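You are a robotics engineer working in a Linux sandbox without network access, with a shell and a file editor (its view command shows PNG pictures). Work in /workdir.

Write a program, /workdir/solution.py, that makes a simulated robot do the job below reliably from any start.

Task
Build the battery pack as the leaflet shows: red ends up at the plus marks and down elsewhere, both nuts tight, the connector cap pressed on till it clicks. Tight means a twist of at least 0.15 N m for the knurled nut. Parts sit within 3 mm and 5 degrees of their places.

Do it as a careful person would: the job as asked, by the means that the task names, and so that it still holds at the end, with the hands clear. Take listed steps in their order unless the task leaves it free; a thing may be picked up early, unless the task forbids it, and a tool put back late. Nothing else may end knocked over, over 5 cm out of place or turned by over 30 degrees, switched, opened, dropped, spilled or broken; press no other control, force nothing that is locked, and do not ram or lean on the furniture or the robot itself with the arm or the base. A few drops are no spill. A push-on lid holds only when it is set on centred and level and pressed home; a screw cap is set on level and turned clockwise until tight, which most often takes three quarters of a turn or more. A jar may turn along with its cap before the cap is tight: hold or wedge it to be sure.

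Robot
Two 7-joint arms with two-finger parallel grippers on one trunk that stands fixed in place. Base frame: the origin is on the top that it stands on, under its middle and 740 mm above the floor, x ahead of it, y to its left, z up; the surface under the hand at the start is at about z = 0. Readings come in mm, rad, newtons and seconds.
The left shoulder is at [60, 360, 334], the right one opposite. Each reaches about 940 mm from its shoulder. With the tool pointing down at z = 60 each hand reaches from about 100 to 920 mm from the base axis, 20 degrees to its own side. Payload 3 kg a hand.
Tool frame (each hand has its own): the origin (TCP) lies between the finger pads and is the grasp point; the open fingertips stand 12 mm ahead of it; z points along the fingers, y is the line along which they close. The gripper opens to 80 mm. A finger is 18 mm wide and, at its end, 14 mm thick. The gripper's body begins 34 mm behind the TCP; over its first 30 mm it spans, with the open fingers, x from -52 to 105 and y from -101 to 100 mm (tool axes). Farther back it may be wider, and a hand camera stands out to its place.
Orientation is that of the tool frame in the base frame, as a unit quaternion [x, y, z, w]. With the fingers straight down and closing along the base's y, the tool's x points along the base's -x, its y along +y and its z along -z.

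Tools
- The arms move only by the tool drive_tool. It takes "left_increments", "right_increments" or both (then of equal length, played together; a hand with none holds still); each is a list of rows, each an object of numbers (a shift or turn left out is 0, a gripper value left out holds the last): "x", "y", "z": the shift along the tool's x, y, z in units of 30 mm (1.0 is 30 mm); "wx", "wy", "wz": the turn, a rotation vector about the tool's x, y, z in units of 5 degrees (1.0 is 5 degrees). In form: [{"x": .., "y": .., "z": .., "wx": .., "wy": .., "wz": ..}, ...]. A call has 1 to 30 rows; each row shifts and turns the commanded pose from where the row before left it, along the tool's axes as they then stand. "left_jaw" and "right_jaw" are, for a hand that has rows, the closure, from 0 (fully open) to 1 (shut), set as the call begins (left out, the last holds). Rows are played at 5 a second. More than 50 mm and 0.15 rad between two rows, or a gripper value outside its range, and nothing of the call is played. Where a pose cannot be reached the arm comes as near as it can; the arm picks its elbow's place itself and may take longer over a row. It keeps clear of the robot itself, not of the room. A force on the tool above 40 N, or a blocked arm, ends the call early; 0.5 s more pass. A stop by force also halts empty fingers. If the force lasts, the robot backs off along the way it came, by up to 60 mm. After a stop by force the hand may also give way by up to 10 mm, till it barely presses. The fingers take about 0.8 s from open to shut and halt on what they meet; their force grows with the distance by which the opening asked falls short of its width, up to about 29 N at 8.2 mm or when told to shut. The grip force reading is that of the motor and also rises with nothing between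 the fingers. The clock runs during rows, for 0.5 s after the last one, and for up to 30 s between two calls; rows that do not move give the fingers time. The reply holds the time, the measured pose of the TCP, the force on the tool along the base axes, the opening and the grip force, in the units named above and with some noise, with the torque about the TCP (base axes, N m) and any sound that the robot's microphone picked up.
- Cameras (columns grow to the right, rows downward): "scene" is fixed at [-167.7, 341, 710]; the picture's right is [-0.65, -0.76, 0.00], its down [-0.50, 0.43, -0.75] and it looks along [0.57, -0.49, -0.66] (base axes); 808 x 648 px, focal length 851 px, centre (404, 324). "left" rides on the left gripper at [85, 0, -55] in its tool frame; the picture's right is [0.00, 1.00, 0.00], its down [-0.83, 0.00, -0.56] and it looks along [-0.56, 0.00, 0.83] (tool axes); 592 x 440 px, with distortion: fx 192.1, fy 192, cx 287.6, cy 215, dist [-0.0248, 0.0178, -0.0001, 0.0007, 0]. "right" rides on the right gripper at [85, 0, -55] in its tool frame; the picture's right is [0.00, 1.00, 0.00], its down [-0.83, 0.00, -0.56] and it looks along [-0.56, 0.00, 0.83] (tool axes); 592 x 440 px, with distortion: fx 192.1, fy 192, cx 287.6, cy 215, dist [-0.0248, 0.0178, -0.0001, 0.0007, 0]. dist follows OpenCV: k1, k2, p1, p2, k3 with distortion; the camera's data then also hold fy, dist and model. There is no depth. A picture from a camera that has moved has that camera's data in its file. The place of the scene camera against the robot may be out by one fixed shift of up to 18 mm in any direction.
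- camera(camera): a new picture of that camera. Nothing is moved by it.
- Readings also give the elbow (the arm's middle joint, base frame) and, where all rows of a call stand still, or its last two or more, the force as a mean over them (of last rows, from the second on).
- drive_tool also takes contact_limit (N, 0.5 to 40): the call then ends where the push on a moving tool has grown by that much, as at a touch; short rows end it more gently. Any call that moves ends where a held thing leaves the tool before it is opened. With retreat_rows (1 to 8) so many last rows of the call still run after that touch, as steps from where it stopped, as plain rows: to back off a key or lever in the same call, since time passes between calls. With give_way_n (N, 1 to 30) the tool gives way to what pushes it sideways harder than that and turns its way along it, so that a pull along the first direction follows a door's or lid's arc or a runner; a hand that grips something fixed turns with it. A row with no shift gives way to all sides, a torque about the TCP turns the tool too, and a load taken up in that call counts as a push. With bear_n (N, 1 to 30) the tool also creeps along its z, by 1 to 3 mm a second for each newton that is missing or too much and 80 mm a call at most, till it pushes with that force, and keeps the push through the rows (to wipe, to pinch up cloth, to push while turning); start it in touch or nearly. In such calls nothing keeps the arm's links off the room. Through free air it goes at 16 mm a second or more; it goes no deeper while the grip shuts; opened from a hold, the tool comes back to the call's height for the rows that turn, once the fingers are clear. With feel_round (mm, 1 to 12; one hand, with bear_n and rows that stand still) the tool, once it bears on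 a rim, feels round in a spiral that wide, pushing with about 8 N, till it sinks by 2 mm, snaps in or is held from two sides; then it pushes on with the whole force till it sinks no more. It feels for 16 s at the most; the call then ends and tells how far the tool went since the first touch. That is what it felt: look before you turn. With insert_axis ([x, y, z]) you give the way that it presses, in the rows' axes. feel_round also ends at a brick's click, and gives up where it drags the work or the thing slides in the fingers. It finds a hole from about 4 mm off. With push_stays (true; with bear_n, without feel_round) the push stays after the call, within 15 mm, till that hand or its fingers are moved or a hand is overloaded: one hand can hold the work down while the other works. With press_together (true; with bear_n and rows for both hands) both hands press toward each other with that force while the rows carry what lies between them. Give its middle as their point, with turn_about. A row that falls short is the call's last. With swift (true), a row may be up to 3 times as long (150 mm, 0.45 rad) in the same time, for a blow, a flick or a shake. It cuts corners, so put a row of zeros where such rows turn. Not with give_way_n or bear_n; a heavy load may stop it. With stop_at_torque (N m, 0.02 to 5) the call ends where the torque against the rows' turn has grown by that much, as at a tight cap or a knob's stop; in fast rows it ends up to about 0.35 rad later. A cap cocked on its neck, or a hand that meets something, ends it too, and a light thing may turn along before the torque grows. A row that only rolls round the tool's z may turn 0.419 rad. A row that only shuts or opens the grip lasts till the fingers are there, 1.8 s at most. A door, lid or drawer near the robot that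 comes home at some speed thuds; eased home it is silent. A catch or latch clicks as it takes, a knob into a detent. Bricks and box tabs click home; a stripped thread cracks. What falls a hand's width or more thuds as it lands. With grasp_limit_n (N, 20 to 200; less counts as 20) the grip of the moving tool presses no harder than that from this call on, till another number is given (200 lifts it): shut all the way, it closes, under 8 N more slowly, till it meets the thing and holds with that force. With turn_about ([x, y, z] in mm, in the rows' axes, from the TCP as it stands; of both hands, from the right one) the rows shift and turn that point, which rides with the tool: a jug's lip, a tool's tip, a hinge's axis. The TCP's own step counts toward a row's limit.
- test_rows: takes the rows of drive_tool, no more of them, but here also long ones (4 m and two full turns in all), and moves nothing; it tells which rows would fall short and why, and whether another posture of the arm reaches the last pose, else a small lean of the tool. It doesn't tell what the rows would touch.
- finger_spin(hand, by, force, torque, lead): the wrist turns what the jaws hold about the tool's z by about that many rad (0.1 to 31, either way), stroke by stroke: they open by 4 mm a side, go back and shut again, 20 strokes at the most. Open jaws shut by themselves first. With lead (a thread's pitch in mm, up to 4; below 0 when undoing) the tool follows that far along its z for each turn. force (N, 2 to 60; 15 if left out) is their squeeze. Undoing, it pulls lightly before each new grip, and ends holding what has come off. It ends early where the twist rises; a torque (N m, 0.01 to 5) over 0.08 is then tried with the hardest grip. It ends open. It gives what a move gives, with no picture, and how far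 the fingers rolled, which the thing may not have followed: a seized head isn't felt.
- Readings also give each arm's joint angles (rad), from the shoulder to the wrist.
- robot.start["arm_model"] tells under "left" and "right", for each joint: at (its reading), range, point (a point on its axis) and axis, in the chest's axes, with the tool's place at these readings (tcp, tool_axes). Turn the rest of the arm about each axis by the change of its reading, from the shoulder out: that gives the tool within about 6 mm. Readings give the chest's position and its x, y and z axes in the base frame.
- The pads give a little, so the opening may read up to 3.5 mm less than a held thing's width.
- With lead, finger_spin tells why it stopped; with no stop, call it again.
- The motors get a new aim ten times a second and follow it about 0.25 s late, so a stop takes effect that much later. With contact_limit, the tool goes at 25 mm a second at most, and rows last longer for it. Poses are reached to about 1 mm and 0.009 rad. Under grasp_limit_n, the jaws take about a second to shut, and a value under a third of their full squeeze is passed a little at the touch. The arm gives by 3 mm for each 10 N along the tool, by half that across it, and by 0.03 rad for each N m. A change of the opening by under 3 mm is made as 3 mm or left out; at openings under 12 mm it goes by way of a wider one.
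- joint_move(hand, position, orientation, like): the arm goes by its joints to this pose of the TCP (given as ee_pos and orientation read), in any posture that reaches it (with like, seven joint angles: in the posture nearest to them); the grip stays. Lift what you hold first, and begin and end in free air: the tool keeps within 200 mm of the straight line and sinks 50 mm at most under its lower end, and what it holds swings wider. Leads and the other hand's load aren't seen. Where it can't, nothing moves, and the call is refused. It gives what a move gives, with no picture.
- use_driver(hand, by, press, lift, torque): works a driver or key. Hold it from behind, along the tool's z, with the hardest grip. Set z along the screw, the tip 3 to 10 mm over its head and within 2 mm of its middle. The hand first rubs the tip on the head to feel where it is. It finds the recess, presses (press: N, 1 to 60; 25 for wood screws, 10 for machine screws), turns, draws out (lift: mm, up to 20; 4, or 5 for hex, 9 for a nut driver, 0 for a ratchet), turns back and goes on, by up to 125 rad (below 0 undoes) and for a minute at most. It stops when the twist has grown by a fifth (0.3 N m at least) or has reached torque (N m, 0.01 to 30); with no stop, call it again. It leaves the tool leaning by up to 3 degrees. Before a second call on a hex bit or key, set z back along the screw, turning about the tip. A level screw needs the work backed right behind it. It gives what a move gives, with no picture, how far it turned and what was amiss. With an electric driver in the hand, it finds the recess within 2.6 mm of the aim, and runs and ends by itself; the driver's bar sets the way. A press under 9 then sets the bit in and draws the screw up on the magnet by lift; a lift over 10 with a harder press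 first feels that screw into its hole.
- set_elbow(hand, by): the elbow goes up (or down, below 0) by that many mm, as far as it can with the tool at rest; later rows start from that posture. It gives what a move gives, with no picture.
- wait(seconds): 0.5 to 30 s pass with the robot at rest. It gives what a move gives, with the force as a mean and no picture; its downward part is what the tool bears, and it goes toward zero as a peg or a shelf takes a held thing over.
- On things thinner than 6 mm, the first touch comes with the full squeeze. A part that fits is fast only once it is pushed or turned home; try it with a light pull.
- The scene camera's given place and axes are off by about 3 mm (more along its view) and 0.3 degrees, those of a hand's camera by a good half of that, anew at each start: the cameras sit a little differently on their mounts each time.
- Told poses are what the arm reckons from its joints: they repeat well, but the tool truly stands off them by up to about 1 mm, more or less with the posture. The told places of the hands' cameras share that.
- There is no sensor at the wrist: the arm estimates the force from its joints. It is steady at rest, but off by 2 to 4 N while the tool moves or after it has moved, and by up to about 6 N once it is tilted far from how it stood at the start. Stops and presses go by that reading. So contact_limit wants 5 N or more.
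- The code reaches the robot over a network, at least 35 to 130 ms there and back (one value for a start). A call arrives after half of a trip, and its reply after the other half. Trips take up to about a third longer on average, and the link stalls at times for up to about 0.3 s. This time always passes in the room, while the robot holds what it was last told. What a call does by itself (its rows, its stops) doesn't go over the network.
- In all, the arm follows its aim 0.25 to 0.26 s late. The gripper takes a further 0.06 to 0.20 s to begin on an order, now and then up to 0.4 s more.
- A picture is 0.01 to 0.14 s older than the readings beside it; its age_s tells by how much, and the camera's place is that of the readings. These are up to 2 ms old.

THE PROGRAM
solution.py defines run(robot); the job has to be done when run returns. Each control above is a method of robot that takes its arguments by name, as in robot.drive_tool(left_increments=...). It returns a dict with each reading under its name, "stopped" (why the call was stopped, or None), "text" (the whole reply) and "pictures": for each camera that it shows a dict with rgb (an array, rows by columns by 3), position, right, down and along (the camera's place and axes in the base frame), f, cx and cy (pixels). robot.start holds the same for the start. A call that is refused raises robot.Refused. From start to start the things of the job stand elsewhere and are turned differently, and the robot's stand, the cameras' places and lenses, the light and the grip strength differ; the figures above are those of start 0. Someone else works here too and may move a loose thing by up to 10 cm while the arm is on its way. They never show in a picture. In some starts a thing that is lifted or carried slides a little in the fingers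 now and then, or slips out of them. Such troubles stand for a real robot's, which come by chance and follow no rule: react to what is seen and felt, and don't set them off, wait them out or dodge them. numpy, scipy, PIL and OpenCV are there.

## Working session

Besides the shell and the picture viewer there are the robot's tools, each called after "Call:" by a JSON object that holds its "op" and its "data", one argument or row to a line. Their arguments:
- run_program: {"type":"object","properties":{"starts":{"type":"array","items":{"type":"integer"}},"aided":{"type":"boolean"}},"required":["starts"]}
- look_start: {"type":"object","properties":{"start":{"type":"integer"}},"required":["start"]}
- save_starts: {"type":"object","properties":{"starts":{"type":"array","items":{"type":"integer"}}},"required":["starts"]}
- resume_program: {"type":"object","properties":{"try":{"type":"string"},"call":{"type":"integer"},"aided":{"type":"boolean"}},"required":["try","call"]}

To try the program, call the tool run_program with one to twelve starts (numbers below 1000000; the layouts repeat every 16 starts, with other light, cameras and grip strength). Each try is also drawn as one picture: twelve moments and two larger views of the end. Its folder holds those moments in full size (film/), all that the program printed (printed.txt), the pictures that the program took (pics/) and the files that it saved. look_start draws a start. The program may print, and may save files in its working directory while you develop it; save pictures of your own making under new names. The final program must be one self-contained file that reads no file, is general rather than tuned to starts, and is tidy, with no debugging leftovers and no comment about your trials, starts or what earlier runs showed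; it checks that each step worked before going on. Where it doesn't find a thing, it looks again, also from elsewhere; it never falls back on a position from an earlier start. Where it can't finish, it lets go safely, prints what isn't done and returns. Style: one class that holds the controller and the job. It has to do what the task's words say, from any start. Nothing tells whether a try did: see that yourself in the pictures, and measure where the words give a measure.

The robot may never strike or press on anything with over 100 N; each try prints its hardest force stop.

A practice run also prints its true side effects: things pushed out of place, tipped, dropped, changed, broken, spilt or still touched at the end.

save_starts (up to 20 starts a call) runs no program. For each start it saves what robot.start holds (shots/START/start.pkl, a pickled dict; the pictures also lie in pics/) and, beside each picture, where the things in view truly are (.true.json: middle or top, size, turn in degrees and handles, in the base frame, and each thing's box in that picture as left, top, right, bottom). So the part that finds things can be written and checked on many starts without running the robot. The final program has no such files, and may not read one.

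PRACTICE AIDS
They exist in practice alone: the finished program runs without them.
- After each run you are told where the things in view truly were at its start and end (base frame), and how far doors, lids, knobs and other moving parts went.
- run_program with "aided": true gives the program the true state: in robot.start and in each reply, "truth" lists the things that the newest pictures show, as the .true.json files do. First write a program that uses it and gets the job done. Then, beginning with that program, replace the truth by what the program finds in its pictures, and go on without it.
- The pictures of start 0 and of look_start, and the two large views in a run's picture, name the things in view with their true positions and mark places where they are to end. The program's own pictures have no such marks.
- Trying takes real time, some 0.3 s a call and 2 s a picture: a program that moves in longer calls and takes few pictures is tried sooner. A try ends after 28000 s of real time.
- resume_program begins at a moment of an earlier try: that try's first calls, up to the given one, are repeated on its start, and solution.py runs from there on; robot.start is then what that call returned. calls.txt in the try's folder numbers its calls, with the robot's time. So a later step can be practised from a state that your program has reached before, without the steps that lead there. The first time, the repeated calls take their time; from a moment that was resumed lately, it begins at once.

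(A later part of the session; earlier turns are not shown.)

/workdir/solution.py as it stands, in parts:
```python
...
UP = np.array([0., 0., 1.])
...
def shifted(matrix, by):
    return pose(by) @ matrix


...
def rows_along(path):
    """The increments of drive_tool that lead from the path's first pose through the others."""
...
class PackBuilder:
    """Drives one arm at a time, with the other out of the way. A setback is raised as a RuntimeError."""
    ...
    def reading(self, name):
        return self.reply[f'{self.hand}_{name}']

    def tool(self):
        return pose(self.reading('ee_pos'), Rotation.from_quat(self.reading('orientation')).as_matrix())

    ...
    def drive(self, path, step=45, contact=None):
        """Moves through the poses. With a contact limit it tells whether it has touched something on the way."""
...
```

```bash
cd /workdir; cat src/d_planning.py; cat dev/build.sh; cat dev/wrap.py
```

```text
# ---------------------------------------------------------------- the arms

def arm_model(start, hand):
    model = start['arm_model'][hand]
    chest = np.array(start['chest position'])
    low, high = np.array(model['range']).T
    return SimpleNamespace(at=np.array(model['at']), low=low, high=high, axes=np.array(model['axis']),
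                           points=model['point'] + chest, side=-np.sign(model['axis'][0][2]),
                           tool=pose(model['tcp'] + chest, np.array(model['tool_axes']).T))


def forward(arm, joints):
    """For rows of joint angles: the tool's poses, and a point on and the direction of each joint's axis."""
    frame = np.tile(np.eye(4), (len(joints), 1, 1))
    points, axes = [], []
    for angles, axis, point in zip((joints - arm.at).T, arm.axes, arm.points):
        points.append(frame[:, :3, :3] @ point + frame[:, :3, 3])
        axes.append(frame[:, :3, :3] @ axis)
        step = np.tile(np.eye(4), (len(joints), 1, 1))
        step[:, :3, :3] = Rotation.from_rotvec(angles[:, None] * unit(axis)).as_matrix()
        step[:, :3, 3] = point - step[:, :3, :3] @ point
        frame = frame @ step
    return frame @ arm.tool, np.stack(points, 1), np.stack(axes, 1)


def heading(tools):
    """How far the tool is turned about the vertical from DOWN, its lean aside."""
    return np.arctan2(-tools[..., 1, 0] - tools[..., 0, 1], tools[..., 1, 1] - tools[..., 0, 0])


def bearing(arm, tools):
    """The direction of the wrist as seen from the shoulder."""
    wrist = tools[..., :3, 3] - 200 * tools[..., :3, 2] - arm.points[0]
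    return np.arctan2(wrist[..., 1], wrist[..., 0])


def wrapped(angle, middle=0):
    return (angle - middle + np.pi) % (2 * np.pi) + middle - np.pi


def inverse(arm, tools):
    """Joint angles for each pose with the elbow up, whether they reach it, and where elbow and wrist then are."""
    joints = np.tile([0, .2, 0, 2.2, 0, .8, 0], (len(tools), 1))
    joints[:, 0] = -arm.side * bearing(arm, tools)
    joints[:, 6] = wrapped(arm.side * (heading(tools) - bearing(arm, tools)), (arm.low[6] + arm.high[6]) / 2)
    low, high = arm.low + .08, arm.high - .08
    ease = np.tile([1, 1, .4, 1, 1, 1, 1], (len(tools), 1))
    for _ in range(18):
        reached, points, axes = forward(arm, joints)
        error = np.c_[(tools - reached)[:, :3, 3] / 300,
                      Rotation.from_matrix(tools[:, :3, :3] @ reached[:, :3, :3].mT).as_rotvec()]
        rates = np.concatenate([np.cross(axes, reached[:, None, :3, 3] - points) / 300, axes], 2)
        weights = ease * np.where((joints <= low) | (joints >= high), .1, 1)
        rates *= weights[..., None]
        step = weights * (rates @ np.linalg.solve(rates.mT @ rates + 5e-4 * np.eye(6), error[..., None]))[..., 0]
        joints = np.clip(joints + step / np.maximum(1, 2 * np.abs(step).max(1, keepdims=True)), low, high)
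    return joints, np.linalg.norm(error, axis=1) < .003, points[:, 3], points[:, 5]


# ---------------------------------------------------------------- room for the hand

MARGINS = (1, 3, 6, 11)
CRAMPED = np.array([np.inf, 4, 1.5, .5, 0])  # the cost of a pose by how many of the margins it keeps
WRIST_POINTS = np.array([(58, 0, -25), (-58, 0, -25), (0, 58, -25), (0, -58, -25), (0, 0, -65)])


def grid_index(points):
    index = np.clip(points[..., :2] - AREA[0] + .5, 0, AREA[1] - AREA[0] - 1).astype(int)
    return index[..., 0], index[..., 1]


def widened(heights, margin):
    return cv2.dilate(heights, cv2.getStructuringElement(cv2.MORPH_ELLIPSE, (2 * margin + 1,) * 2))


def relief(mat, things, clutter):
    """Maps of the height of the floor and of what stands on it, the latter also grown by each of the margins."""
    spots = ground(1)
    heights = np.zeros(spots.shape[:2], np.float32)
    np.maximum.at(heights, grid_index(clutter), clutter[:, 2] + np.where(clutter[:, 2] > 80, 80, 1))
    heights = cv2.dilate(heights, np.ones((3, 3)))
    floor = np.zeros_like(heights)
    for thing in (mat, thing_at('holders', mat.pose), *things):
        back = np.linalg.inv(thing.pose)
        for solid in SHAPES[thing.kind].solids:
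            window = tuple(slice(i.min(), i.max() + 1) for i in grid_index(carry(thing.pose, solid.corners)))
            enter, leave = crossing(solid.planes, carry(back, spots[window] + 999 * UP), -back[:3, 2])
            layer = floor if thing is mat else heights
            layer[window] = np.maximum(layer[window], (999 - enter) * (enter < leave))
    rods = [(x, y, 4, BASE_TOP + 63.5) for x, y, _ in carry(mat.pose, np.c_[RODS, (0, 0)])]
    for x, y, radius, top in rods + [(*post, 999) for post in POSTS]:
        disc = cv2.circle(np.zeros_like(heights), (round(y - AREA[0, 1]), round(x - AREA[0, 0])), radius, top, -1)
        heights = np.maximum(heights, disc)
    return SimpleNamespace(floor=widened(floor, 1), heights=heights, grown=[
        np.maximum(widened(floor + .7, min(margin, 3)), widened(heights + .6 * (margin - 1) * (heights > 0), margin))
        for margin in MARGINS])


def room(terrain, points):
    """For each set of points, how many of the margins it keeps."""
    index = grid_index(points)
    return sum((points[..., 2] > layer[index]).all(-1) for layer in terrain.grown)


def hand_points(tools, width, load=np.zeros((0, 3))):
    """Points on the hand and its load at each pose; those of the hand's body are set a little low, for safety."""
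    points = np.vstack([HAND_POINTS, finger_points(width, -1), finger_points(width, 1), load])
    points = points @ tools[:, :3, :3].mT + tools[:, None, :3, 3]
    points[:, :len(HAND_POINTS), 2] -= np.minimum(2.5, np.linalg.norm(HAND_POINTS[:, :2], axis=1) / 12)
    return points


def effort(arm, terrain, tools, width):
    """How cramped the hand and how strained the arm would be at each pose; infinite where it can't be."""
    cost = CRAMPED[room(terrain, hand_points(tools, width))]
    free = np.isfinite(cost)
    if free.any():
        joints, reached, elbow, wrist = inverse(arm, tools[free])
        to_limit = np.minimum(joints - arm.low, arm.high - joints)
        to_mast = np.linalg.norm(np.linspace(elbow, wrist, 6)[..., :2], axis=-1).min(0)
        strain = 6 * np.maximum(0, .4 - to_limit).sum(1) + np.abs(joints[:, 2]) / 2 + np.maximum(0, 170 - to_mast) / 15
        cost[free] += np.where(reached, strain + CRAMPED[room(terrain, wrist[:, None] + WRIST_POINTS)], np.inf)
    return cost


def cheapest(costs, count=None):
    order = np.argsort(costs)[:count]
    return order[np.isfinite(costs[order])]


# ---------------------------------------------------------------- paths

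def between(start, end, turning, count):
    """Poses from after the start to the end, turning about the vertical by the given angle on the way."""
    ends = Rotation.from_matrix([start[:3, :3], turn('z', -np.degrees(turning)) @ end[:3, :3]])
    lean = (ends[0].inv() * ends[1]).as_rotvec()
    return [pose(start[:3, 3] + share * (end - start)[:3, 3],
                 turn('z', share * np.degrees(turning)) @ (ends[0] * Rotation.from_rotvec(share * lean)).as_matrix())
            for share in np.arange(1, count + 1) / count]


def subdivided(path, shift, angle):
    """The path with more poses put in, so that no step shifts or turns by more than is given."""
    poses = [path[0]]
    for start, end in zip(path, path[1:]):
        turned = Rotation.from_matrix(start[:3, :3].T @ end[:3, :3]).magnitude()
        count = int(max(np.linalg.norm((end - start)[:3, 3]) / shift, turned / angle) + .999)
        poses += between(start, end, 0, count)
    return poses


def rows_along(path):
    """The increments of drive_tool that lead from the path's first pose through the others."""
    rows = []
    for start, end in zip(path, path[1:]):
        step = np.linalg.inv(start) @ end
        values = np.r_[step[:3, 3] / 30, Rotation.from_matrix(step[:3, :3]).as_rotvec(degrees=True) / 5]
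        rows.append(dict(zip(('x', 'y', 'z', 'wx', 'wy', 'wz'), values.tolist())))
    return rows


def routes(arm, terrain, start, roll, end, width, load, hub):
    """Paths that rise, cross over everything and sink to the end: straight, then by way of the hub.

    The wrist's roll at the start tells which way round the hand has to turn.
    """
    end_roll = inverse(arm, end[None])[0][0, 6]
    turning = wrapped(heading(end) - heading(start),
                      arm.side * (end_roll - roll) + bearing(arm, end) - bearing(arm, start))
    midway = pose(hub, turn('z', np.degrees(heading(start) + turning / 2)) @ DOWN)
    for stops, turns in (([start, end], [1]), ([start, midway, end], [.5, .5]),
                         ([start, pose(hub, start[:3, :3]), pose(hub, end[:3, :3]), end], [0, 1, 0])):
        for clear in (122, 160):
            def raised(tool):
                return shifted(tool, UP * max(0, clear - hand_points(tool[None], width, load)[0, :, 2].min()))
            path = [raised(start)]
            for first, second, share in zip(stops, stops[1:], turns):
                count = 1 + int(abs(share * turning))
                path += map(raised, between(raised(first), raised(second), share * turning, count))
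            if room(terrain, hand_points(np.array(subdivided(path, 20, .15)), width, load)).min() >= 2:
                yield [*path, end]
                break


def viewpoints(point, distances, tilts):
    """Poses of the tool that point at a point from all round, and the yaw and the distance of each."""
    table = lattice(range(-180, 180, 15), tilts, distances)
    axes = turn('zy', table[:, :2]) @ DOWN
    return (np.array([pose(point - distance * a[:, 2], a) for a, distance in zip(axes, table[:, 2])]),
            table[:, 0], table[:, 2])


# ---------------------------------------------------------------- grips

def holding(along, travel, tilts=(0,), aslant=(0,), short=0, drop=0):
    """How a kind of part is handled.

    along, aslant: how far up its axis the TCP goes to fit it and to turn it.
    travel: how far it sinks after it meets the pack. tilts: of the tool, at which it can be fitted.
    short: by how many degrees a turn may fall short. drop: how far over its seat it is let go.
    """
    return SimpleNamespace(along=along, travel=travel, tilts=tilts, aslant=aslant, short=short, drop=drop)


HOLDS = {'cell': holding(34.5, 10, aslant=(26, 14, 2), drop=11),
         'sleeve': holding(16.5, 63, aslant=(12,), short=8),
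         'collar': holding(3.5, 34),
         'bridge': holding(11.5, 5, tilts=(0, -15, 15), short=25),
         'cover': holding(3, 14),
         'nut': holding(7, 4, short=15, drop=4.5),
         'cap': holding(7.5, 7, tilts=(30, 35, 40, 45), short=15)}
SPINS = {'bridge': range(0, 360, 90), 'collar': (0, 180), 'cover': (0, 180), 'cap': (0, 180)}
GAPE, RELEASE = 12, 7  # how much wider than a part the jaws open to take it and to let it go
HOVER = 22
FINGERTIPS = lattice((-9, 9), (0,), (12,))


def spins_of(kind):
    return SPINS.get(kind, range(0, 360, 15))


def lifted(local, up, bottom):
    """The tool's pose in a part's frame, moved along up until the fingertips are clear of the level bottom."""
    return shifted(local, up * max(0, bottom + 1.3 - (carry(local, FINGERTIPS) @ up).min()))


def headroom(local, corners, up):
    """How high over the floor a part's corners have to stay for the hand to clear it, in steps of 15 mm."""
    return 15 * np.ceil(max(0, (corners @ up).min() - (carry(local, HAND_POINTS) @ up).min() + 9) / 15)


def hover_over(tool):
    """The pose from which the tool comes down to a grip: as nearly over it as keeps the part between the fingers."""
    return shifted(tool, HOVER * unit(UP - tool[2, 1] * tool[:3, 1]))


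def grip_frames(part, goal, purpose):
    """Frames within the part whose z is to point up next: in the goal's stance, or as it stands for a shift."""
    for flip in (0, 180) if part.kind == 'sleeve' and purpose != 'shift' else (180 * (goal[2, 2] < 0),):
        axes = turn('x', flip)
        up = part.pose[2, :3] @ axes
        if part.kind in ROUND:
            axes = axes @ turn('z', np.degrees(np.arctan2(up[1], up[0])))
            up = part.pose[2, :3] @ axes
        if purpose == 'shift':
            axes = axes @ swing(UP, np.sign(up) * (np.abs(up) == np.abs(up).max()))
        yield pose(axes=axes)


def grip_points(part, purpose, corners, across, over):
    """Where in its grip frame the TCP may go on a part, and a cost for each. The hand leans toward across."""
    hold, length = HOLDS[part.kind], np.ptp(corners @ across)
    if over and part.kind in FLAT:
        return [((length / 2 - 11) * across - 5 * UP, 0)]
    if purpose == 'turn' and part.kind not in FLAT:
        return [(height * (-1 if over else 1) * UP, rank) for rank, height in enumerate(hold.aslant)]
    height = hold.along if purpose == 'fit' or part.kind == 'bridge' else max(0, corners[:, 2].max() - 6)
    offsets = (0,) if length < 50 else (0, -18, 18) if purpose == 'fit' else np.linspace(-1, 1, 5) * (length / 2 - 11)
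    return [(height * UP + offset * across, abs(offset) / 15) for offset in offsets]


def grips(part, goal, purpose):
    """Ways to take a part, to 'fit' it, to 'turn' it toward its goal's stance or to 'shift' it as it stands.

    Each has the tool's pose, the part's pose in the tool, the part's own directions that are up when it is let go
    and once it has settled, how far over the floor it is let go, its width, the jaws' opening and a cost.
    """
    kind, hold, fitting = part.kind, HOLDS[part.kind], purpose == 'fit'
    found = []
    for frame in grip_frames(part, goal, purpose):
        placed = part.pose @ frame
        up_now = placed[2, :3]
        corners = carry(np.linalg.inv(frame), SHAPES[kind].corners)
        over = purpose == 'turn' and up_now[2] < -.5
        topple = over and kind in FLAT  # a flat part is stood up till it falls over; any other takes two turns
        by_knob = kind == 'bridge' and frame[2, 2] > .5 and not over
        gripped = SHAPES[kind].solids[1].corners if by_knob else corners
        shorts = (45, 60, 72) if topple else {0, hold.short * (purpose == 'turn')}
        spins = spins_of(kind) if fitting or (abs(frame[2, 2]) > .5 and kind != 'cap') else range(0, 360, 90)
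        askew = len(spins) == 4 and (purpose == 'shift' or (by_knob and not fitting))
        for spin, tilt, short in product(spins, hold.tilts if fitting else range(-150, 151, 5), shorts):
            axes = turn('zy', (spin, tilt)) @ DOWN
            across, closing = turn('z', spin).T[:2] * [[-1 if tilt < 0 else 1], [1]]
            stance = across if over and not topple else UP
            up = Rotation.from_rotvec(short * np.sign(tilt) * closing, degrees=True).apply(stance)
            slants = np.degrees(np.arccos(np.clip(-axes[:, 2] @ np.c_[up_now, up], -1, 1)))
            width = np.ptp(gripped @ closing)
            if slants.max() > 63 or abs(closing @ up_now) > (.2 if kind in ROUND else .55) or width > 66:
                continue
            for (point, cost), skew, back in product(grip_points(part, purpose, corners, across, over),
                                                     range(-40, 41, 8) if askew and tilt % 15 == 0 else (0,),
                                                     (0,) if fitting or part.resting else (0, 4, 8)):
                local = pose(point - back * axes[:, 2], axes)
                if by_knob:
                    local = lifted(local, UP, SHAPES[kind].solids[0].high + 1.5)
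                elif not (fitting and kind == 'cover' and placed[2, 3] > MAT_TOP + 7):  # on its stand
                    for direction in (up_now, up):
                        local = lifted(local, direction, (corners @ direction).min())
                span = np.ptp(gripped @ turn('z', skew) @ closing)
                fall = headroom(local, corners, up) if topple else 0
                cost += (slants ** 2).sum() / 1500 + (abs(skew) + (fall / 3 if topple else short)) / 8
                cost += back / 4 + 5 * abs(closing @ up_now)
                found += [SimpleNamespace(kind=kind, tool=placed @ pose(axes=turn('z', skew)) @ local, width=width,
                                          held=np.linalg.inv(frame @ local), up=frame[:3, :3] @ up,
                                          stance=frame[:3, :3] @ stance, fall=fall, opening=round(span + gape),
                                          cost=cost + 2.5 * (gape < GAPE))
                          for gape in (GAPE, GAPE / 2) if span + gape <= 80]
    return found


def settled(grip, place):
    """A part that has been let go at a place, once it has tipped over its lowest corner and come to rest."""
    pivot = min(carry(place, SHAPES[grip.kind].corners), key=lambda corner: corner[2])
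    tipping = pose(pivot - grip.fall * UP, swing(place[:3, :3] @ grip.stance, UP))
    return thing_at(grip.kind, tipping @ shifted(place, -pivot))


def ranked_grips(arm, terrain, options):
    """The grips that the arm can take with their costs, the best first."""
    costs = np.array([grip.cost for grip in options])
    openings = np.array([grip.opening for grip in options])
    for opening in set(openings):
        tools = np.array([grip.tool for grip in options])[openings == opening]
        costs[openings == opening] += effort(arm, terrain, tools, opening)
    return [(costs[index], options[index]) for index in cheapest(costs)]


def seats(kind, goal):
    """The poses that count as the goal, as high over it as the part is let go."""
    flips = (0, 180) if kind == 'sleeve' else (0,)
    return np.array([shifted(goal, HOLDS[kind].drop * UP) @ pose(axes=turn('zx', (spin, flip)))
                     for spin in spins_of(kind) for flip in flips])


def resting_places(terrain, part, grip, least=15):
    """Poses on level, roomy ground, at least so far off, at which a gripped part can be let go, and their costs."""
    def distance_from(mask):
        return cv2.distanceTransform((~mask).astype(np.uint8), cv2.DIST_L2, 3)

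    on_mat = terrain.floor > MAT_TOP / 2
    spots = ground(20).reshape(-1, 3)
    spots[:, 2] = MAT_TOP * on_mat[grid_index(spots)]
    places = np.array([standing(part.kind, grip.up, yaw, grip.fall * UP) for yaw in range(0, 360, 15)])
    places = np.repeat(places[None], len(spots), 0)
    places[..., :3, 3] += spots[:, None]
    places = places.reshape(-1, 4, 4)
    corners = SHAPES[part.kind].corners
    outline = lattice(*(np.linspace(low, high, 2 + int((high - low) / 15))
                        for low, high in zip(corners.min(0), corners.max(0))))
    outline = np.vstack([outline, carry(np.linalg.inv(places[0]) @ settled(grip, places[0]).pose, outline)])
    under = grid_index(outline @ places[:, :3, :3].mT + places[:, None, :3, 3])
    middle = grid_index(places[:, :3, 3])
    to_mat, to_table = distance_from(on_mat), distance_from(~on_mat)
    to_things = distance_from(terrain.heights > 0)[under].min(1)
    moved = np.linalg.norm((places - part.pose)[:, :2, 3], axis=1)
    costs = (np.maximum(0, 115 - distance_from(terrain.heights > 48)[middle]) / 20
             + np.maximum(0, 40 - to_things) / 8 + moved / 150 + to_mat[middle] / 40
             + np.maximum(0, 240 - places[:, 0, 3]) / 20)
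    level = (to_table[under].min(1) > 8) | (to_mat[under].min(1) > 28)
    best = cheapest(np.where(level & (to_things > 12) & (moved > least) & (to_mat[middle] < 110), costs, np.inf), 900)
    return places[best], costs[best]


def ranked_targets(arm, terrain, grip, places, costs):
    """The places at which the arm can let go of a part that it holds by the grip, with their costs, the best first."""
    tools = places @ np.linalg.inv(grip.held)
    turning = np.abs(wrapped(heading(tools) - heading(grip.tool)))
    costs = costs + turning / 3 + effort(arm, terrain, tools, grip.width + RELEASE)
    return [(costs[index], places[index]) for index in cheapest(costs)]


def drags(terrain, part):
    """Shifts over free and level ground for a low part, the shortest first. What can roll goes along its axis."""
    model, axis = SHAPES[part.kind], part.pose[:3, 2]
    skin = carry(part.pose, np.vstack([solid.skin for solid in model.solids]))
    if not part.resting or np.ptp(skin[:, 2]) > 25:
        return []
    ways = [axis, -axis] if part.kind in ROUND and abs(axis[2]) < .5 else turn('z', lattice(range(0, 360, 45)))[:, 0]
    level, found = terrain.floor[grid_index(part.pose[:3, 3])], []
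    for length, way in product((25, 50, 80), ways):
        passed = skin + np.arange(10, length + 1, 5)[:, None, None] * way
        under = grid_index(passed)
        if np.abs(terrain.floor[under] - level).max() < 3 and (terrain.heights[under] < passed[..., 2] + 1).all():
            found.append(length * way)
    return found


def touches(part):
    """Poses of the tool, all round and leaning, at which the shut fingertips rest on the middle of a part's top."""
    top = part.pose[:3, 3] * [1, 1, 0] + carry(part.pose, SHAPES[part.kind].corners)[:, 2].max() * UP
    table = lattice(range(0, 360, 15), range(-30, 31, 15))
    return np.array([pose(top - axes @ (-9 * np.sign(tilt), 0, 12), axes)
                     for axes, tilt in zip(turn('zy', table) @ DOWN, table[:, 1])])
#!/bin/bash
# build.sh [final | RESUME-pickle]
cd /workdir; cat src/[a-e]_*.py > solution.py
if [ "$1" != final ]; then cat dev/wrap.py >> solution.py; [ -n "$1" ] && sed -i "s#^RESUME = None#RESUME = '$(realpath $1)'#" solution.py; fi
python -m py_compile solution.py && wc -l solution.py


# ================================================================ DEV WRAPPER
import sys, os, pickle, time, traceback, functools
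np.set_printoptions(precision=1, suppress=True, linewidth=220)
RESUME = None
_T0 = time.time()
DROPS = 0
HOOK = ''
class _Spy:
    def __init__(s, r): s._r = r; s.n = 0; s.t = 0; s.truth = []; s.quiet = 0
    def __getattr__(s, k):
        a = getattr(s._r, k)
        if k not in ('drive_tool', 'camera', 'test_rows', 'joint_move', 'finger_spin', 'wait', 'set_elbow'): return a
        def f(**kw):
            s.n += 1
            if time.time() - _T0 > 2700: raise TimeoutError('dev wall clock')
            try: r = a(**kw)
            except Exception as e:
                print('      !! refused', k, str(e)[:200]); raise
            s.t = r.get('time', s.t)
            if r.get('truth'): s.truth = r['truth']
            t = [l for l in r['text'].split('\n') if l and not l.startswith(('time', 'left_', 'right_', 'chest', 'head pan')) and 'joints allow' not in l and not l.startswith('stops so far')]
            if k == 'test_rows':
                if 'fall short' in r['text']: print('      test:', ' | '.join(t)[:170])
            elif k != 'camera' and (t or 'contact_limit' in kw or 'bear_n' in kw):
                h = _B.hand; t = ' | '.join(t).split('; the commanded')[0].replace('the force on the tool changed by as much as was asked', 'touch')
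                print('      %s%s' % (k[:6], '*' if 'bear_n' in kw else ''), np.array(r[h + '_ee_pos']), 'F', r[h + '_ft_force'], 'w', r[h + '_width'], t[:260])
            return r
        return f
def _tw(M): return np.r_[M[:3, 3], np.degrees(Rotation.from_matrix(M[:3, :3]).as_rotvec())]
def _d(A, B): return np.r_[(A - B)[:3, 3], np.degrees(Rotation.from_matrix(A[:3, :3] @ B[:3, :3].T).as_rotvec())]
def _hd(M): return '%s %d/%d' % (M[:3, 3], np.degrees(heading(M)), np.degrees(np.arcsin(np.clip(M[2, 0], -1, 1))))
def _err(t):
    c = [np.array(x['centre']) for x in _S.truth if x['name'].endswith(t.kind)]
    return ' true-est %s' % min((x - t.pose[:3, 3] for x in c), key=np.linalg.norm) if c else ''
def _desc(a):
    if isinstance(a, np.ndarray) and a.shape == (4, 4): return str(a[:3, 3])
    if hasattr(a, 'opening'): return 'grip(%s w%.0f o%d c%.1f)' % (_hd(a.tool), a.width, a.opening, a.cost)
    if hasattr(a, 'kind'): return '%s%s' % (a.kind, a.pose[:3, 3]) + ('' if hasattr(a, 'filled') else ' up%s' % a.pose[2, :3])
    return str(a) if isinstance(a, (str, int, float)) else ''
_shots = []
def _overlay(v, t, label, others=(), size=240, pad=40):
    uv = project(v, carry(t.pose, SHAPES[t.kind].corners)); c = (uv.max(0) + uv.min(0)) / 2; s = size / ((uv.max(0) - uv.min(0)).max() + pad)
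    M = np.array([[s, 0, size / 2 - s * c[0]], [0, s, size / 2 - s * c[1]]]); im = cv2.warpAffine(np.clip(v.image[:, :, ::-1], 0, 255).astype(np.uint8), M, (size, size), flags=cv2.INTER_CUBIC); im = (255 * (im / 255.) ** (1 / 1.3)).astype(np.uint8)
    P, D = visible_edges(v, t, others)
    if len(P):
        o, pl, _ = match_edges(v, P, D, 1.5)
        for u, k in zip(project(v, P), pl * np.exp(-(o / .9) ** 2)): cv2.circle(im, tuple(np.round((M @ np.r_[u, 1]) * 16).astype(int).tolist()), 16, (0, 255, 0) if k > .4 else (255, 0, 255), -1, cv2.LINE_AA, 4)
    cv2.putText(im, label, (3, 14), 0, .45, (255, 255, 255), 1, cv2.LINE_AA); os.makedirs('ov', exist_ok=True); cv2.imwrite('ov/%04d_%s.jpg' % (_S.n, label.split()[1]), im)
def _watch(name):
    f = globals()[name]
    def g(thing, views, freedom, others=(), *a, **k):
        r = f(thing, views, freedom, others, *a, **k); who = sys._getframe(1).f_code.co_name
        if who in ('pick', 'put_down', 'fit_in', 'judge', 'find_base_again'):
            print('    %s.%s %s e%.2f c%.2f s%.2f d%s%s' % (who, name, r.kind, r.edges, r.colour, score(r), _d(r.pose, thing.pose), _err(r)))
            if who != 'find_base_again' and (who != 'look_at_load' or freedom[2] < 1): _overlay(views[min(1, len(views) - 1)], r, '%d %s %.2f' % (_S.n, who, score(r)), others)
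        return r
    globals()[name] = g
def _trace(name):
    f = getattr(PackBuilder, name)
    def g(s, *a, **k):
        if name == 'clear_the_way': _save(s)
        else: print('[%d %.0fs cpu%.0f %s] %s' % (_S.n, _S.t, time.process_time(), s.hand, name), *map(_desc, a))
        r = f(s, *a, **k)
        if name in ('survey', 'inspect'):
            for p in (s.parts if name == 'survey' else a[:1]): print('     ', _desc(p), 'rest' if p.resting else 'TUMBLED', 's%.2f' % score(p) if hasattr(p, 'edges') else '')
            if name == 'survey': print('      base', _tw(s.base.pose), 'missing', {k: v for k, v in s.missing().items() if v}, 'clutter', len(s.clutter))
        return r
    setattr(PackBuilder, name, g)
def _save(s):
    os.makedirs('st', exist_ok=True); d = {k: v for k, v in s.__dict__.items() if k not in ('robot', 'reply')}
    d['parts'] = [SimpleNamespace(**{**p.__dict__, 'views': [] if p.resting else p.views}) for p in s.parts]
    pickle.dump(d, open('st/%04d.pkl' % _S.n, 'wb'))
_inf = in_fingers
def in_fingers(part, view, tool, others):
    r = _inf(part, view, tool, others); print('    held %s s%.2f d%s%s' % (r.kind, score(r), _d(r.pose, part.pose), _err(r))); _overlay(view, r, '%d held %.2f' % (_S.n, score(r)), others); return r
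_pic = PackBuilder.picture
def _picture(s):
    v = _pic(s); os.makedirs('vw', exist_ok=True)
    pickle.dump(dict(hand=v.hand, pose=v.pose, dist=v.dist, focal=v.focal, centre=v.centre, tool=s.tool(), width=s.reading('width'), held=s.held, colours=cv2.imencode('.png', v.colours)[1], image=cv2.imencode('.jpg', np.clip(v.image, 0, 255).astype(np.uint8), [1, 97])[1], truth=_S.truth), open('vw/%04d.pkl' % _S.n, 'wb'))
    return v
PackBuilder.picture = _picture
_np = near_place
def near_place(e, views, others):
    r = _np(e, views, others); print('    near_place %s s%.2f e%.2f d%s%s' % (r.kind, score(r), r.edges, _d(r.pose, e.pose), _err(r))); _overlay(views[0], r, '%d near%d %.2f' % (_S.n, e.pose[0, 3] + e.pose[1, 3], score(r)), others); return r
near_place.__globals__['near_place'] = near_place
_bring = PackBuilder.bring; _count = {}; _rng = None
def _dropping(s, target):
    global _rng
    v = _bring(s, target); k = s.held.kind
    if DROPS and sys._getframe(1).f_code.co_name == 'fit_in':
        _rng = _rng or np.random.default_rng(int(abs(s.base.pose[0, 3]) * 1000)); _count[k] = _count.get(k, 0) + 1
        if _count[k] in ((3, 8) if k == 'cell' else (1,)):
            by = _rng.normal(size=3) * [1, 1, 0] * _rng.choice([0, 4, 15]); print('DROP', k, by)
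            s.drive([shifted(s.aim, by)]); g, s.held = s.held, None; s.set_jaws(min(80, g.width + 12)); s.held = g; s.set_jaws(0)
    return v
PackBuilder.bring = _dropping
def _upset():
    f = PackBuilder.advance; c = []
    def g(s, u): c.append(1); return f(s, u or len(c) == 1)
    PackBuilder.advance = g
def run(robot):
    global _S, _B
    out = sys.stdout; sys.stdout = open('log.txt', 'w', buffering=1)
    _S = _Spy(robot)
    for n in ('fit', 'refit'): _watch(n)
    for n in 'begin survey inspect take_up pick fit_in put_down recover set_aside confirm examine tighten press_home keep_upright check_beneath drag make_room look_at_base clear_the_way withdraw'.split(): _trace(n)
    if RESUME:
        _B = PackBuilder.__new__(PackBuilder); _B.__dict__.update(pickle.load(open(RESUME, 'rb'))); _B.robot = _S; _B.__dict__.setdefault('shaken', False); _S.n = int(RESUME[-8:-4]); _B.reply = _S.wait(seconds=.5); exec(HOOK)
    else: _B = PackBuilder(_S)
    try: _B.build()
    except Exception: traceback.print_exc(file=sys.stdout)
    sys.stdout.flush(); L = open('log.txt').read().split('\n')
    print('t=%.0f' % _S.t, *[l[:110] for l in [l[9:70] for l in L if l.startswith('Setback')][:7] + [l for l in L if l.startswith(('Not fit', 'The pack', 'Traceback'))]], sep=' / ', file=out)
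```

```bash
cd /workdir; ls runs/041_start73 runs/041_start73/film; ls runs/041_start73/pics | tail -n 8; ls runs/041_start64; cat runs/041_start64/printed.txt; cat runs/041_start72/printed.txt; nproc
```

```text
runs/041_start73:
calls.txt
film
film.png
pics
printed.txt
solution.py

runs/041_start73/film:
00_0s.png
01_31s.png
02_68s.png
03_92s.png
04_171s.png
05_226s.png
06_320s.png
07_399s.png
08_550s.png
09_682s.png
10_923s.png
11_1017s.png
674_left.json
674_left.png
687_left.json
687_left.png
699_left.json
699_left.png
701_left.json
701_left.png
calls.txt
film
film.png
pics
printed.txt
solution.py
Setback: the fingers have missed the bridge
Setback: the fingers have missed the bridge
Setback: the fingers have missed the bridge
Setback: the fingers have missed the bridge
Setback: the fingers have missed the bridge
Setback: the fingers have missed the bridge
Setback: the fingers have met something on the way down to the bridge
Setback: no bridge can be reached
Setback: no bridge can be reached
Setback: no bridge can be reached
Setback: no bridge can be reached
Setback: no bridge can be reached
Setback: no bridge can be reached
Setback: no bridge can be reached
Setback: no bridge can be reached
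Setback: no bridge can be reached
Setback: no bridge can be reached
Not fitted: bridge, cover, nut, nut, cap
Setback: the cell has slipped out of the fingers
Setback: a nut is no longer where it was
Setback: a nut is no longer where it was
Setback: a nut is no longer where it was
Setback: a nut is no longer where it was
Setback: a nut is no longer where it was
Setback: a nut is no longer where it was
Setback: a nut is no longer where it was
Setback: a nut is no longer where it was
Setback: the collar has slipped out of the fingers
Setback: the fingers have missed the collar
The pack is built.
2
```

View /workdir/runs/041_start73/film.png

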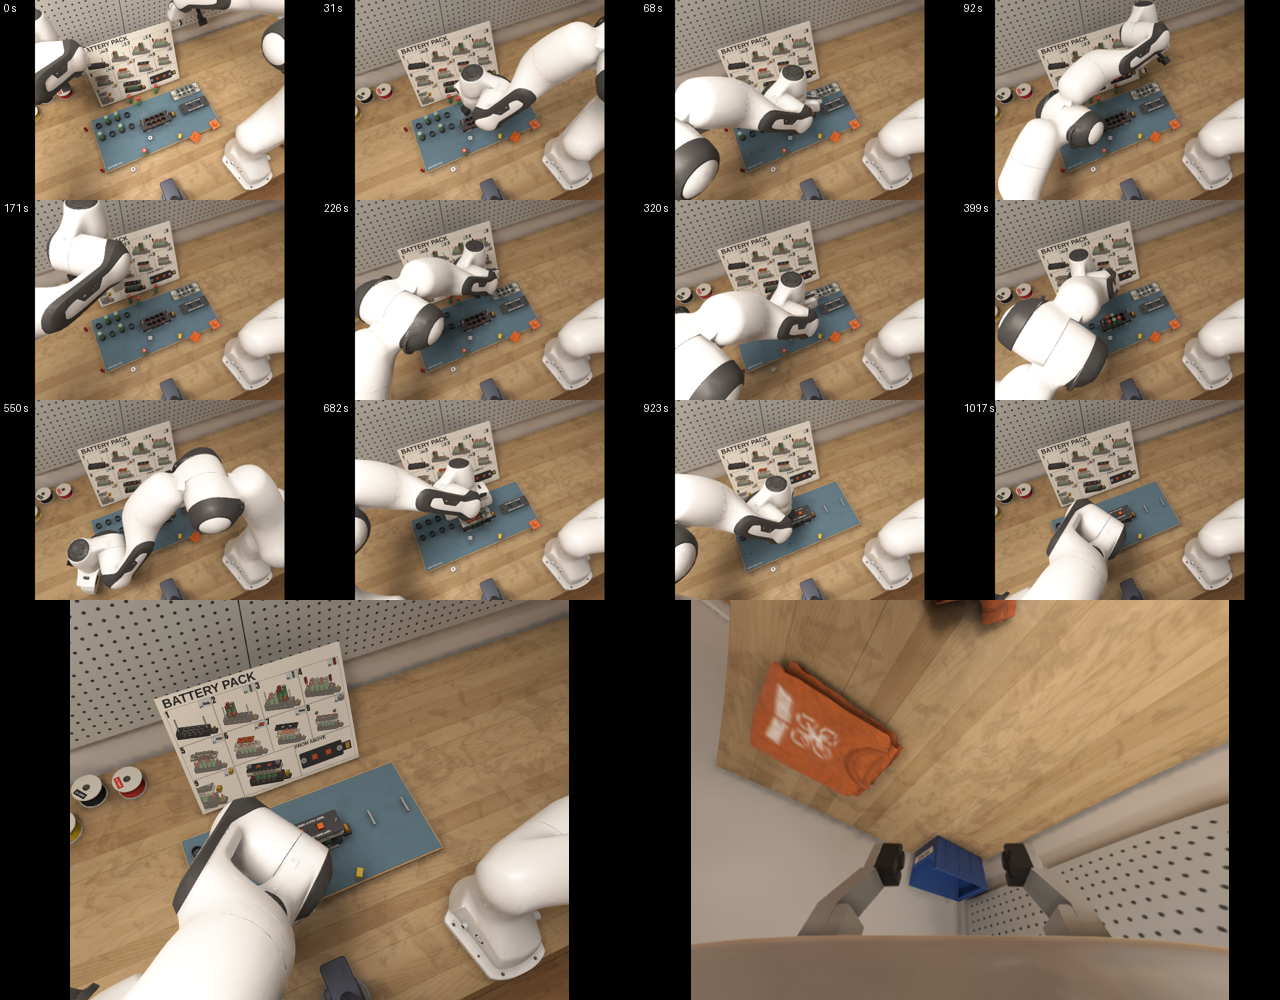

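```bash
cd /workdir; ls runs/041_start73/pics | wc -l; ls runs/041_start73/pics | sort -n | tail -n 30; cat runs/041_start73/pics/674_left.json; ls runs/041_start64/pics | sort -n | tail -n 400 | tr '\n' ' ' | head -c 3000; echo; wc -l runs/041_start64/calls.txt; cat runs/041_start73/pics/701_left.json
```

```text
224
614_left.json
614_left.png
619_left.json
619_left.png
621_left.json
621_left.png
628_left.json
628_left.png
636_left.json
636_left.png
642_left.json
642_left.png
644_left.json
644_left.png
651_left.json
651_left.png
658_left.json
658_left.png
663_left.json
663_left.png
665_left.json
665_left.png
674_left.json
674_left.png
687_left.json
687_left.png
699_left.json
699_left.png
701_left.json
701_left.png
{"position": [333.7, 75.5, 192.0], "right": [0.9967, 0.0817, 0.0001], "down": [0.0675, -0.8236, 0.5631], "along": [0.0461, -0.5613, -0.8264], "f": 192.1, "cx": 287.6, "cy": 215.0, "fy": 192.0, "dist": [-0.0248, 0.0178, -0.0001, 0.0007, 0], "model": "radial", "age_s": 0.031}526_right.json 526_right.png 536_right.json 536_right.png 548_left.json 548_left.png 550_left.json 550_left.png 558_left.json 558_left.png 571_left.json 571_left.png 575_left.json 575_left.png 579_left.json 579_left.png 582_left.json 582_left.png 586_left.json 586_left.png 591_left.json 591_left.png 593_left.json 593_left.png 603_left.json 603_left.png 613_left.json 613_left.png 619_left.json 619_left.png 621_left.json 621_left.png 629_left.json 629_left.png 634_left.json 634_left.png 640_left.json 640_left.png 642_left.json 642_left.png 655_left.json 655_left.png 665_left.json 665_left.png 676_left.json 676_left.png 678_left.json 678_left.png 695_left.json 695_left.png 699_left.json 699_left.png 702_left.json 702_left.png 705_left.json 705_left.png 709_left.json 709_left.png 712_left.json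 712_left.png 715_left.json 715_left.png 718_left.json 718_left.png 721_left.json 721_left.png 724_left.json 724_left.png 727_left.json 727_left.png 730_left.json 730_left.png 743_right.json 743_right.png 745_right.json 745_right.png 757_right.json 757_right.png 760_right.json 760_right.png 763_right.json 763_right.png 768_right.json 768_right.png 772_right.json 772_right.png 775_right.json 775_right.png 778_right.json 778_right.png 781_right.json 781_right.png 784_right.json 784_right.png 787_right.json 787_right.png 790_right.json 790_right.png 793_right.json 793_right.png 806_left.json 806_left.png 808_left.json 808_left.png 816_left.json 816_left.png 822_left.json 822_left.png 827_left.json 827_left.png 829_left.json 829_left.png 846_left.json 846_left.png 850_left.json 850_left.png 853_left.json 853_left.png 856_left.json 856_left.png 860_left.json 860_left.png 863_left.json 863_left.png 866_left.json 866_left.png 869_left.json 869_left.png 872_left.json 872_left.png 875_left.json 875_left.png 878_left.json 878_left.png 881_left.json 881_left.png 894_right.json 894_right.png 896_right.json 896_right.png 908_right.json 908_right.png 911_right.json 911_right.png 914_right.json 914_right.png 918_right.json 918_right.png 923_right.json 923_right.png 926_right.json 926_right.png 929_right.json 929_right.png 932_right.json 932_right.png 935_right.json 935_right.png 938_right.json 938_right.png 941_right.json 941_right.png 944_right.json 944_right.png 963_right.json 963_right.png 966_right.json 966_right.png 981_right.json 981_right.png 984_right.json 984_right.png 987_right.json 987_right.png 990_right.json 990_right.png 993_right.json 993_right.png 996_right.json 996_right.png 999_right.json 999_right.png 1002_right.json 1002_right.png 1016_left.json 1016_left.png 1021_left.json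 1021_left.png 1024_left.json 1024_left.png 1027_left.json 1027_left.png 1031_left.json 1031_left.png 1034_left.json 1034_left.png 1037_left.json 1037_left.png 1040_left.json 1040_left.png 1043_left.json 1043_left.png 1046_left.json 1046_left.png 1049_left.json 1049_left.png 1052_left.json 1052_left.png 1059_left.json 1059_left.png 1063_left.json 1063_left.png 1067_left.json 1067_left.png
1333 runs/041_start64/calls.txt
{"position": [246.8, 109.1, 111.8], "right": [0.1206, -0.9927, 0.0022], "down": [-0.9369, -0.1131, 0.3308], "along": [-0.3282, -0.042, -0.9437], "f": 192.1, "cx": 287.6, "cy": 215.0, "fy": 192.0, "dist": [-0.0248, 0.0178, -0.0001, 0.0007, 0], "model": "radial", "age_s": 0.038}
```

```bash
cd /workdir; cp solution.py final_041.py; cat src/[a-e]_*.py > solution.py; cat >> solution.py <<'EOF'


def run(robot):
    np.set_printoptions(precision=2, suppress=True, linewidth=200)
    r = robot.wait(seconds=.5)
    print(r['text'])
    b = PackBuilder.__new__(PackBuilder); b.robot = robot; b.reply = r; b.hand = 'left'; b.held = None
    b.aim = b.tool()
    for name, by in dict(up50=(0, 0, 50), up100=(0, 0, 100), up150=(0, 0, 150), up250=(0, 0, 250), out=(60, 0, 60), out2=(100, 0, 150), side=(0, 60, 60)).items():
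        print(name, robot.test_rows(left_increments=rows_along([b.aim, shifted(b.aim, by)]))['text'].split('\n')[-3:])
    for k in range(8):
        try:
            b.drive([shifted(b.aim, 20 * UP)], step=15)
        except RuntimeError as e:
            print(e)
        print(b.reading('ee_pos'), b.reading('joint angles'), b.reading('elbow'))
    for name, by in dict(up50=(0, 0, 50), out=(60, 0, 60), out2=(100, 0, 150), side=(0, 60, 60), flat=(60, 0, 0)).items():
        print(name, robot.test_rows(left_increments=rows_along([b.aim, shifted(b.aim, by)]))['text'].split('\n')[-3:])
EOF
```

```text
(no output)
```

Call:
{"op": "resume_program", "data": {
  "try": "041_start73",
  "call": 656
}}

```text
start 73: the program ran to its end; ended at 1004 s after 21 calls; force stops 0; side effects: pk nut0 is still touched; picture: runs/042_start73/film.png
truly, at the start (base frame, mm): lithium cell middle [362.0, 178.0, 47.0], turned -90.0 degrees; lithium cell middle [219.0, 31.0, 47.0], turned 10.0 degrees; lithium cell middle [458.0, -33.0, 47.0], turned 86.0 degrees; lithium cell middle [424.0, 132.0, 47.0], turned 120.0 degrees; lithium cell middle [362.0, 86.0, 47.0], turned -170.0 degrees; lithium cell middle [424.0, 86.0, 47.0], turned -100.0 degrees; lithium cell middle [492.0, 1.0, 33.0], turned -75.0 degrees; lithium cell middle [495.0, -137.0, 33.0], turned 15.0 degrees; rod sleeve middle [227.0, 222.0, 15.0], turned -37.0 degrees; contact bridge middle [200.0, -207.0, 18.0], turned 119.0 degrees; rod sleeve middle [433.0, 238.0, 15.0], turned -98.0 degrees; contact bridge middle [221.0, -316.0, 22.0], turned -173.0 degrees; cell collar middle [430.0, -268.0, 24.0], turned -90.0 degrees; pack cover middle [344.0, -272.0, 25.0], turned -90.0 degrees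; knurled nut middle [181.0, 100.0, 7.0], turned 105.0 degrees; knurled nut middle [275.0, -17.0, 21.0], turned 148.0 degrees
truly, at the end (base frame, mm): lithium cell middle [328.0, -58.0, 52.0], turned 120.0 degrees; lithium cell middle [328.0, -81.0, 52.0], turned -79.0 degrees; lithium cell middle [351.0, -35.0, 52.0], turned 56.0 degrees; lithium cell middle [351.0, -104.0, 52.0], turned 105.0 degrees; lithium cell middle [351.0, -58.0, 52.0], turned -169.0 degrees; lithium cell middle [328.0, -104.0, 52.0], turned -100.0 degrees; lithium cell middle [351.0, -81.0, 52.0], turned -75.0 degrees; lithium cell middle [328.0, -35.0, 52.0], turned -63.0 degrees; contact bridge middle [340.0, -47.0, 92.0], turned 90.0 degrees; rod sleeve middle [340.0, -10.0, 55.0], turned 112.0 degrees; contact bridge middle [340.0, -93.0, 92.0], turned 180.0 degrees; cell collar middle [340.0, -70.0, 80.0], turned -90.0 degrees; pack cover middle [339.0, -69.0, 93.0], turned -90.0 degrees; knurled nut middle [340.0, -9.0, 103.0], turned 114.0 degrees; connector cap middle [230.0, -141.0, 22.0], turned -122.0 degrees; battery kit board middle [340.0, -70.0, 13.0], turned -90.0 degrees
chest axes: [[1.0, 0.0, 0.0], [0.0, 1.0, 0.0], [0.0, 0.0, 1.0]]
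up50 ['every row is in reach']
up100 ['every row is in reach']
up150 ['every row is in reach']
up250 ['every row is in reach']
out ['every row is in reach']
out2 ['every row is in reach']
side ["left hand would fall short: row 1 (row 1: the arm would meet the robot's body; short by 42.0 mm and 0.0 rad; another posture of the arm reaches the last pose)"]
[180.8, 99.8, 55.0] [-1.203, -0.133, 2.241, 2.922, -1.325, 0.147, -0.656] [86.9, 249.8, 639.8]
the left arm fell short: stopped in row 2 (left hand): the arm was blocked (arm near the robot's body); the commanded pose is now the measured one
[180.9, 98.9, 59.5] [-1.194, -0.096, 2.231, 2.932, -1.297, 0.175, -0.693] [91.0, 260.9, 644.0]
the left arm fell short: stopped in row 2 (left hand): the arm was blocked (arm near the robot's body); the commanded pose is now the measured one
[180.6, 98.9, 61.9] [-1.185, -0.077, 2.22, 2.937, -1.286, 0.19, -0.707] [93.0, 267.0, 645.1]
the left arm fell short: stopped in row 2 (left hand): the arm was blocked (arm near the robot's body); the commanded pose is now the measured one
[180.6, 98.9, 61.9] [-1.18, -0.079, 2.217, 2.937, -1.286, 0.19, -0.707] [93.0, 266.2, 645.2]
the left arm fell short: stopped in row 2 (left hand): the arm was blocked (arm near the robot's body); the commanded pose is now the measured one
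[180.6, 98.9, 61.8] [-1.176, -0.079, 2.213, 2.937, -1.285, 0.188, -0.707] [92.0, 265.9, 645.0]
the left arm fell short: stopped in row 1 (left hand): the arm was blocked (arm near the robot's body); the commanded pose is now the measured one
[180.6, 99.0, 61.8] [-1.176, -0.079, 2.213, 2.937, -1.286, 0.188, -0.707] [93.0, 266.2, 645.1]
the left arm fell short: stopped in row 1 (left hand): the arm was blocked (arm near the robot's body); the commanded pose is now the measured one
[180.6, 99.0, 61.7] [-1.176, -0.079, 2.213, 2.937, -1.286, 0.188, -0.707] [92.1, 266.1, 645.0]
the left arm fell short: stopped in row 2 (left hand): the arm was blocked (arm near the robot's body); the commanded pose is now the measured one
[180.6, 98.8, 61.7] [-1.173, -0.08, 2.21, 2.937, -1.285, 0.187, -0.707] [92.1, 266.1, 645.0]
up50 ['every row is in reach']
out ['every row is in reach']
out2 ['every row is in reach']
side ['left hand would fall short: row 1 (row 1: joint 4 at its end (1 is at the shoulder); short by 53.0 mm and 0.0 rad; another posture of the arm reaches the last pose)']
flat ['every row is in reach']
```

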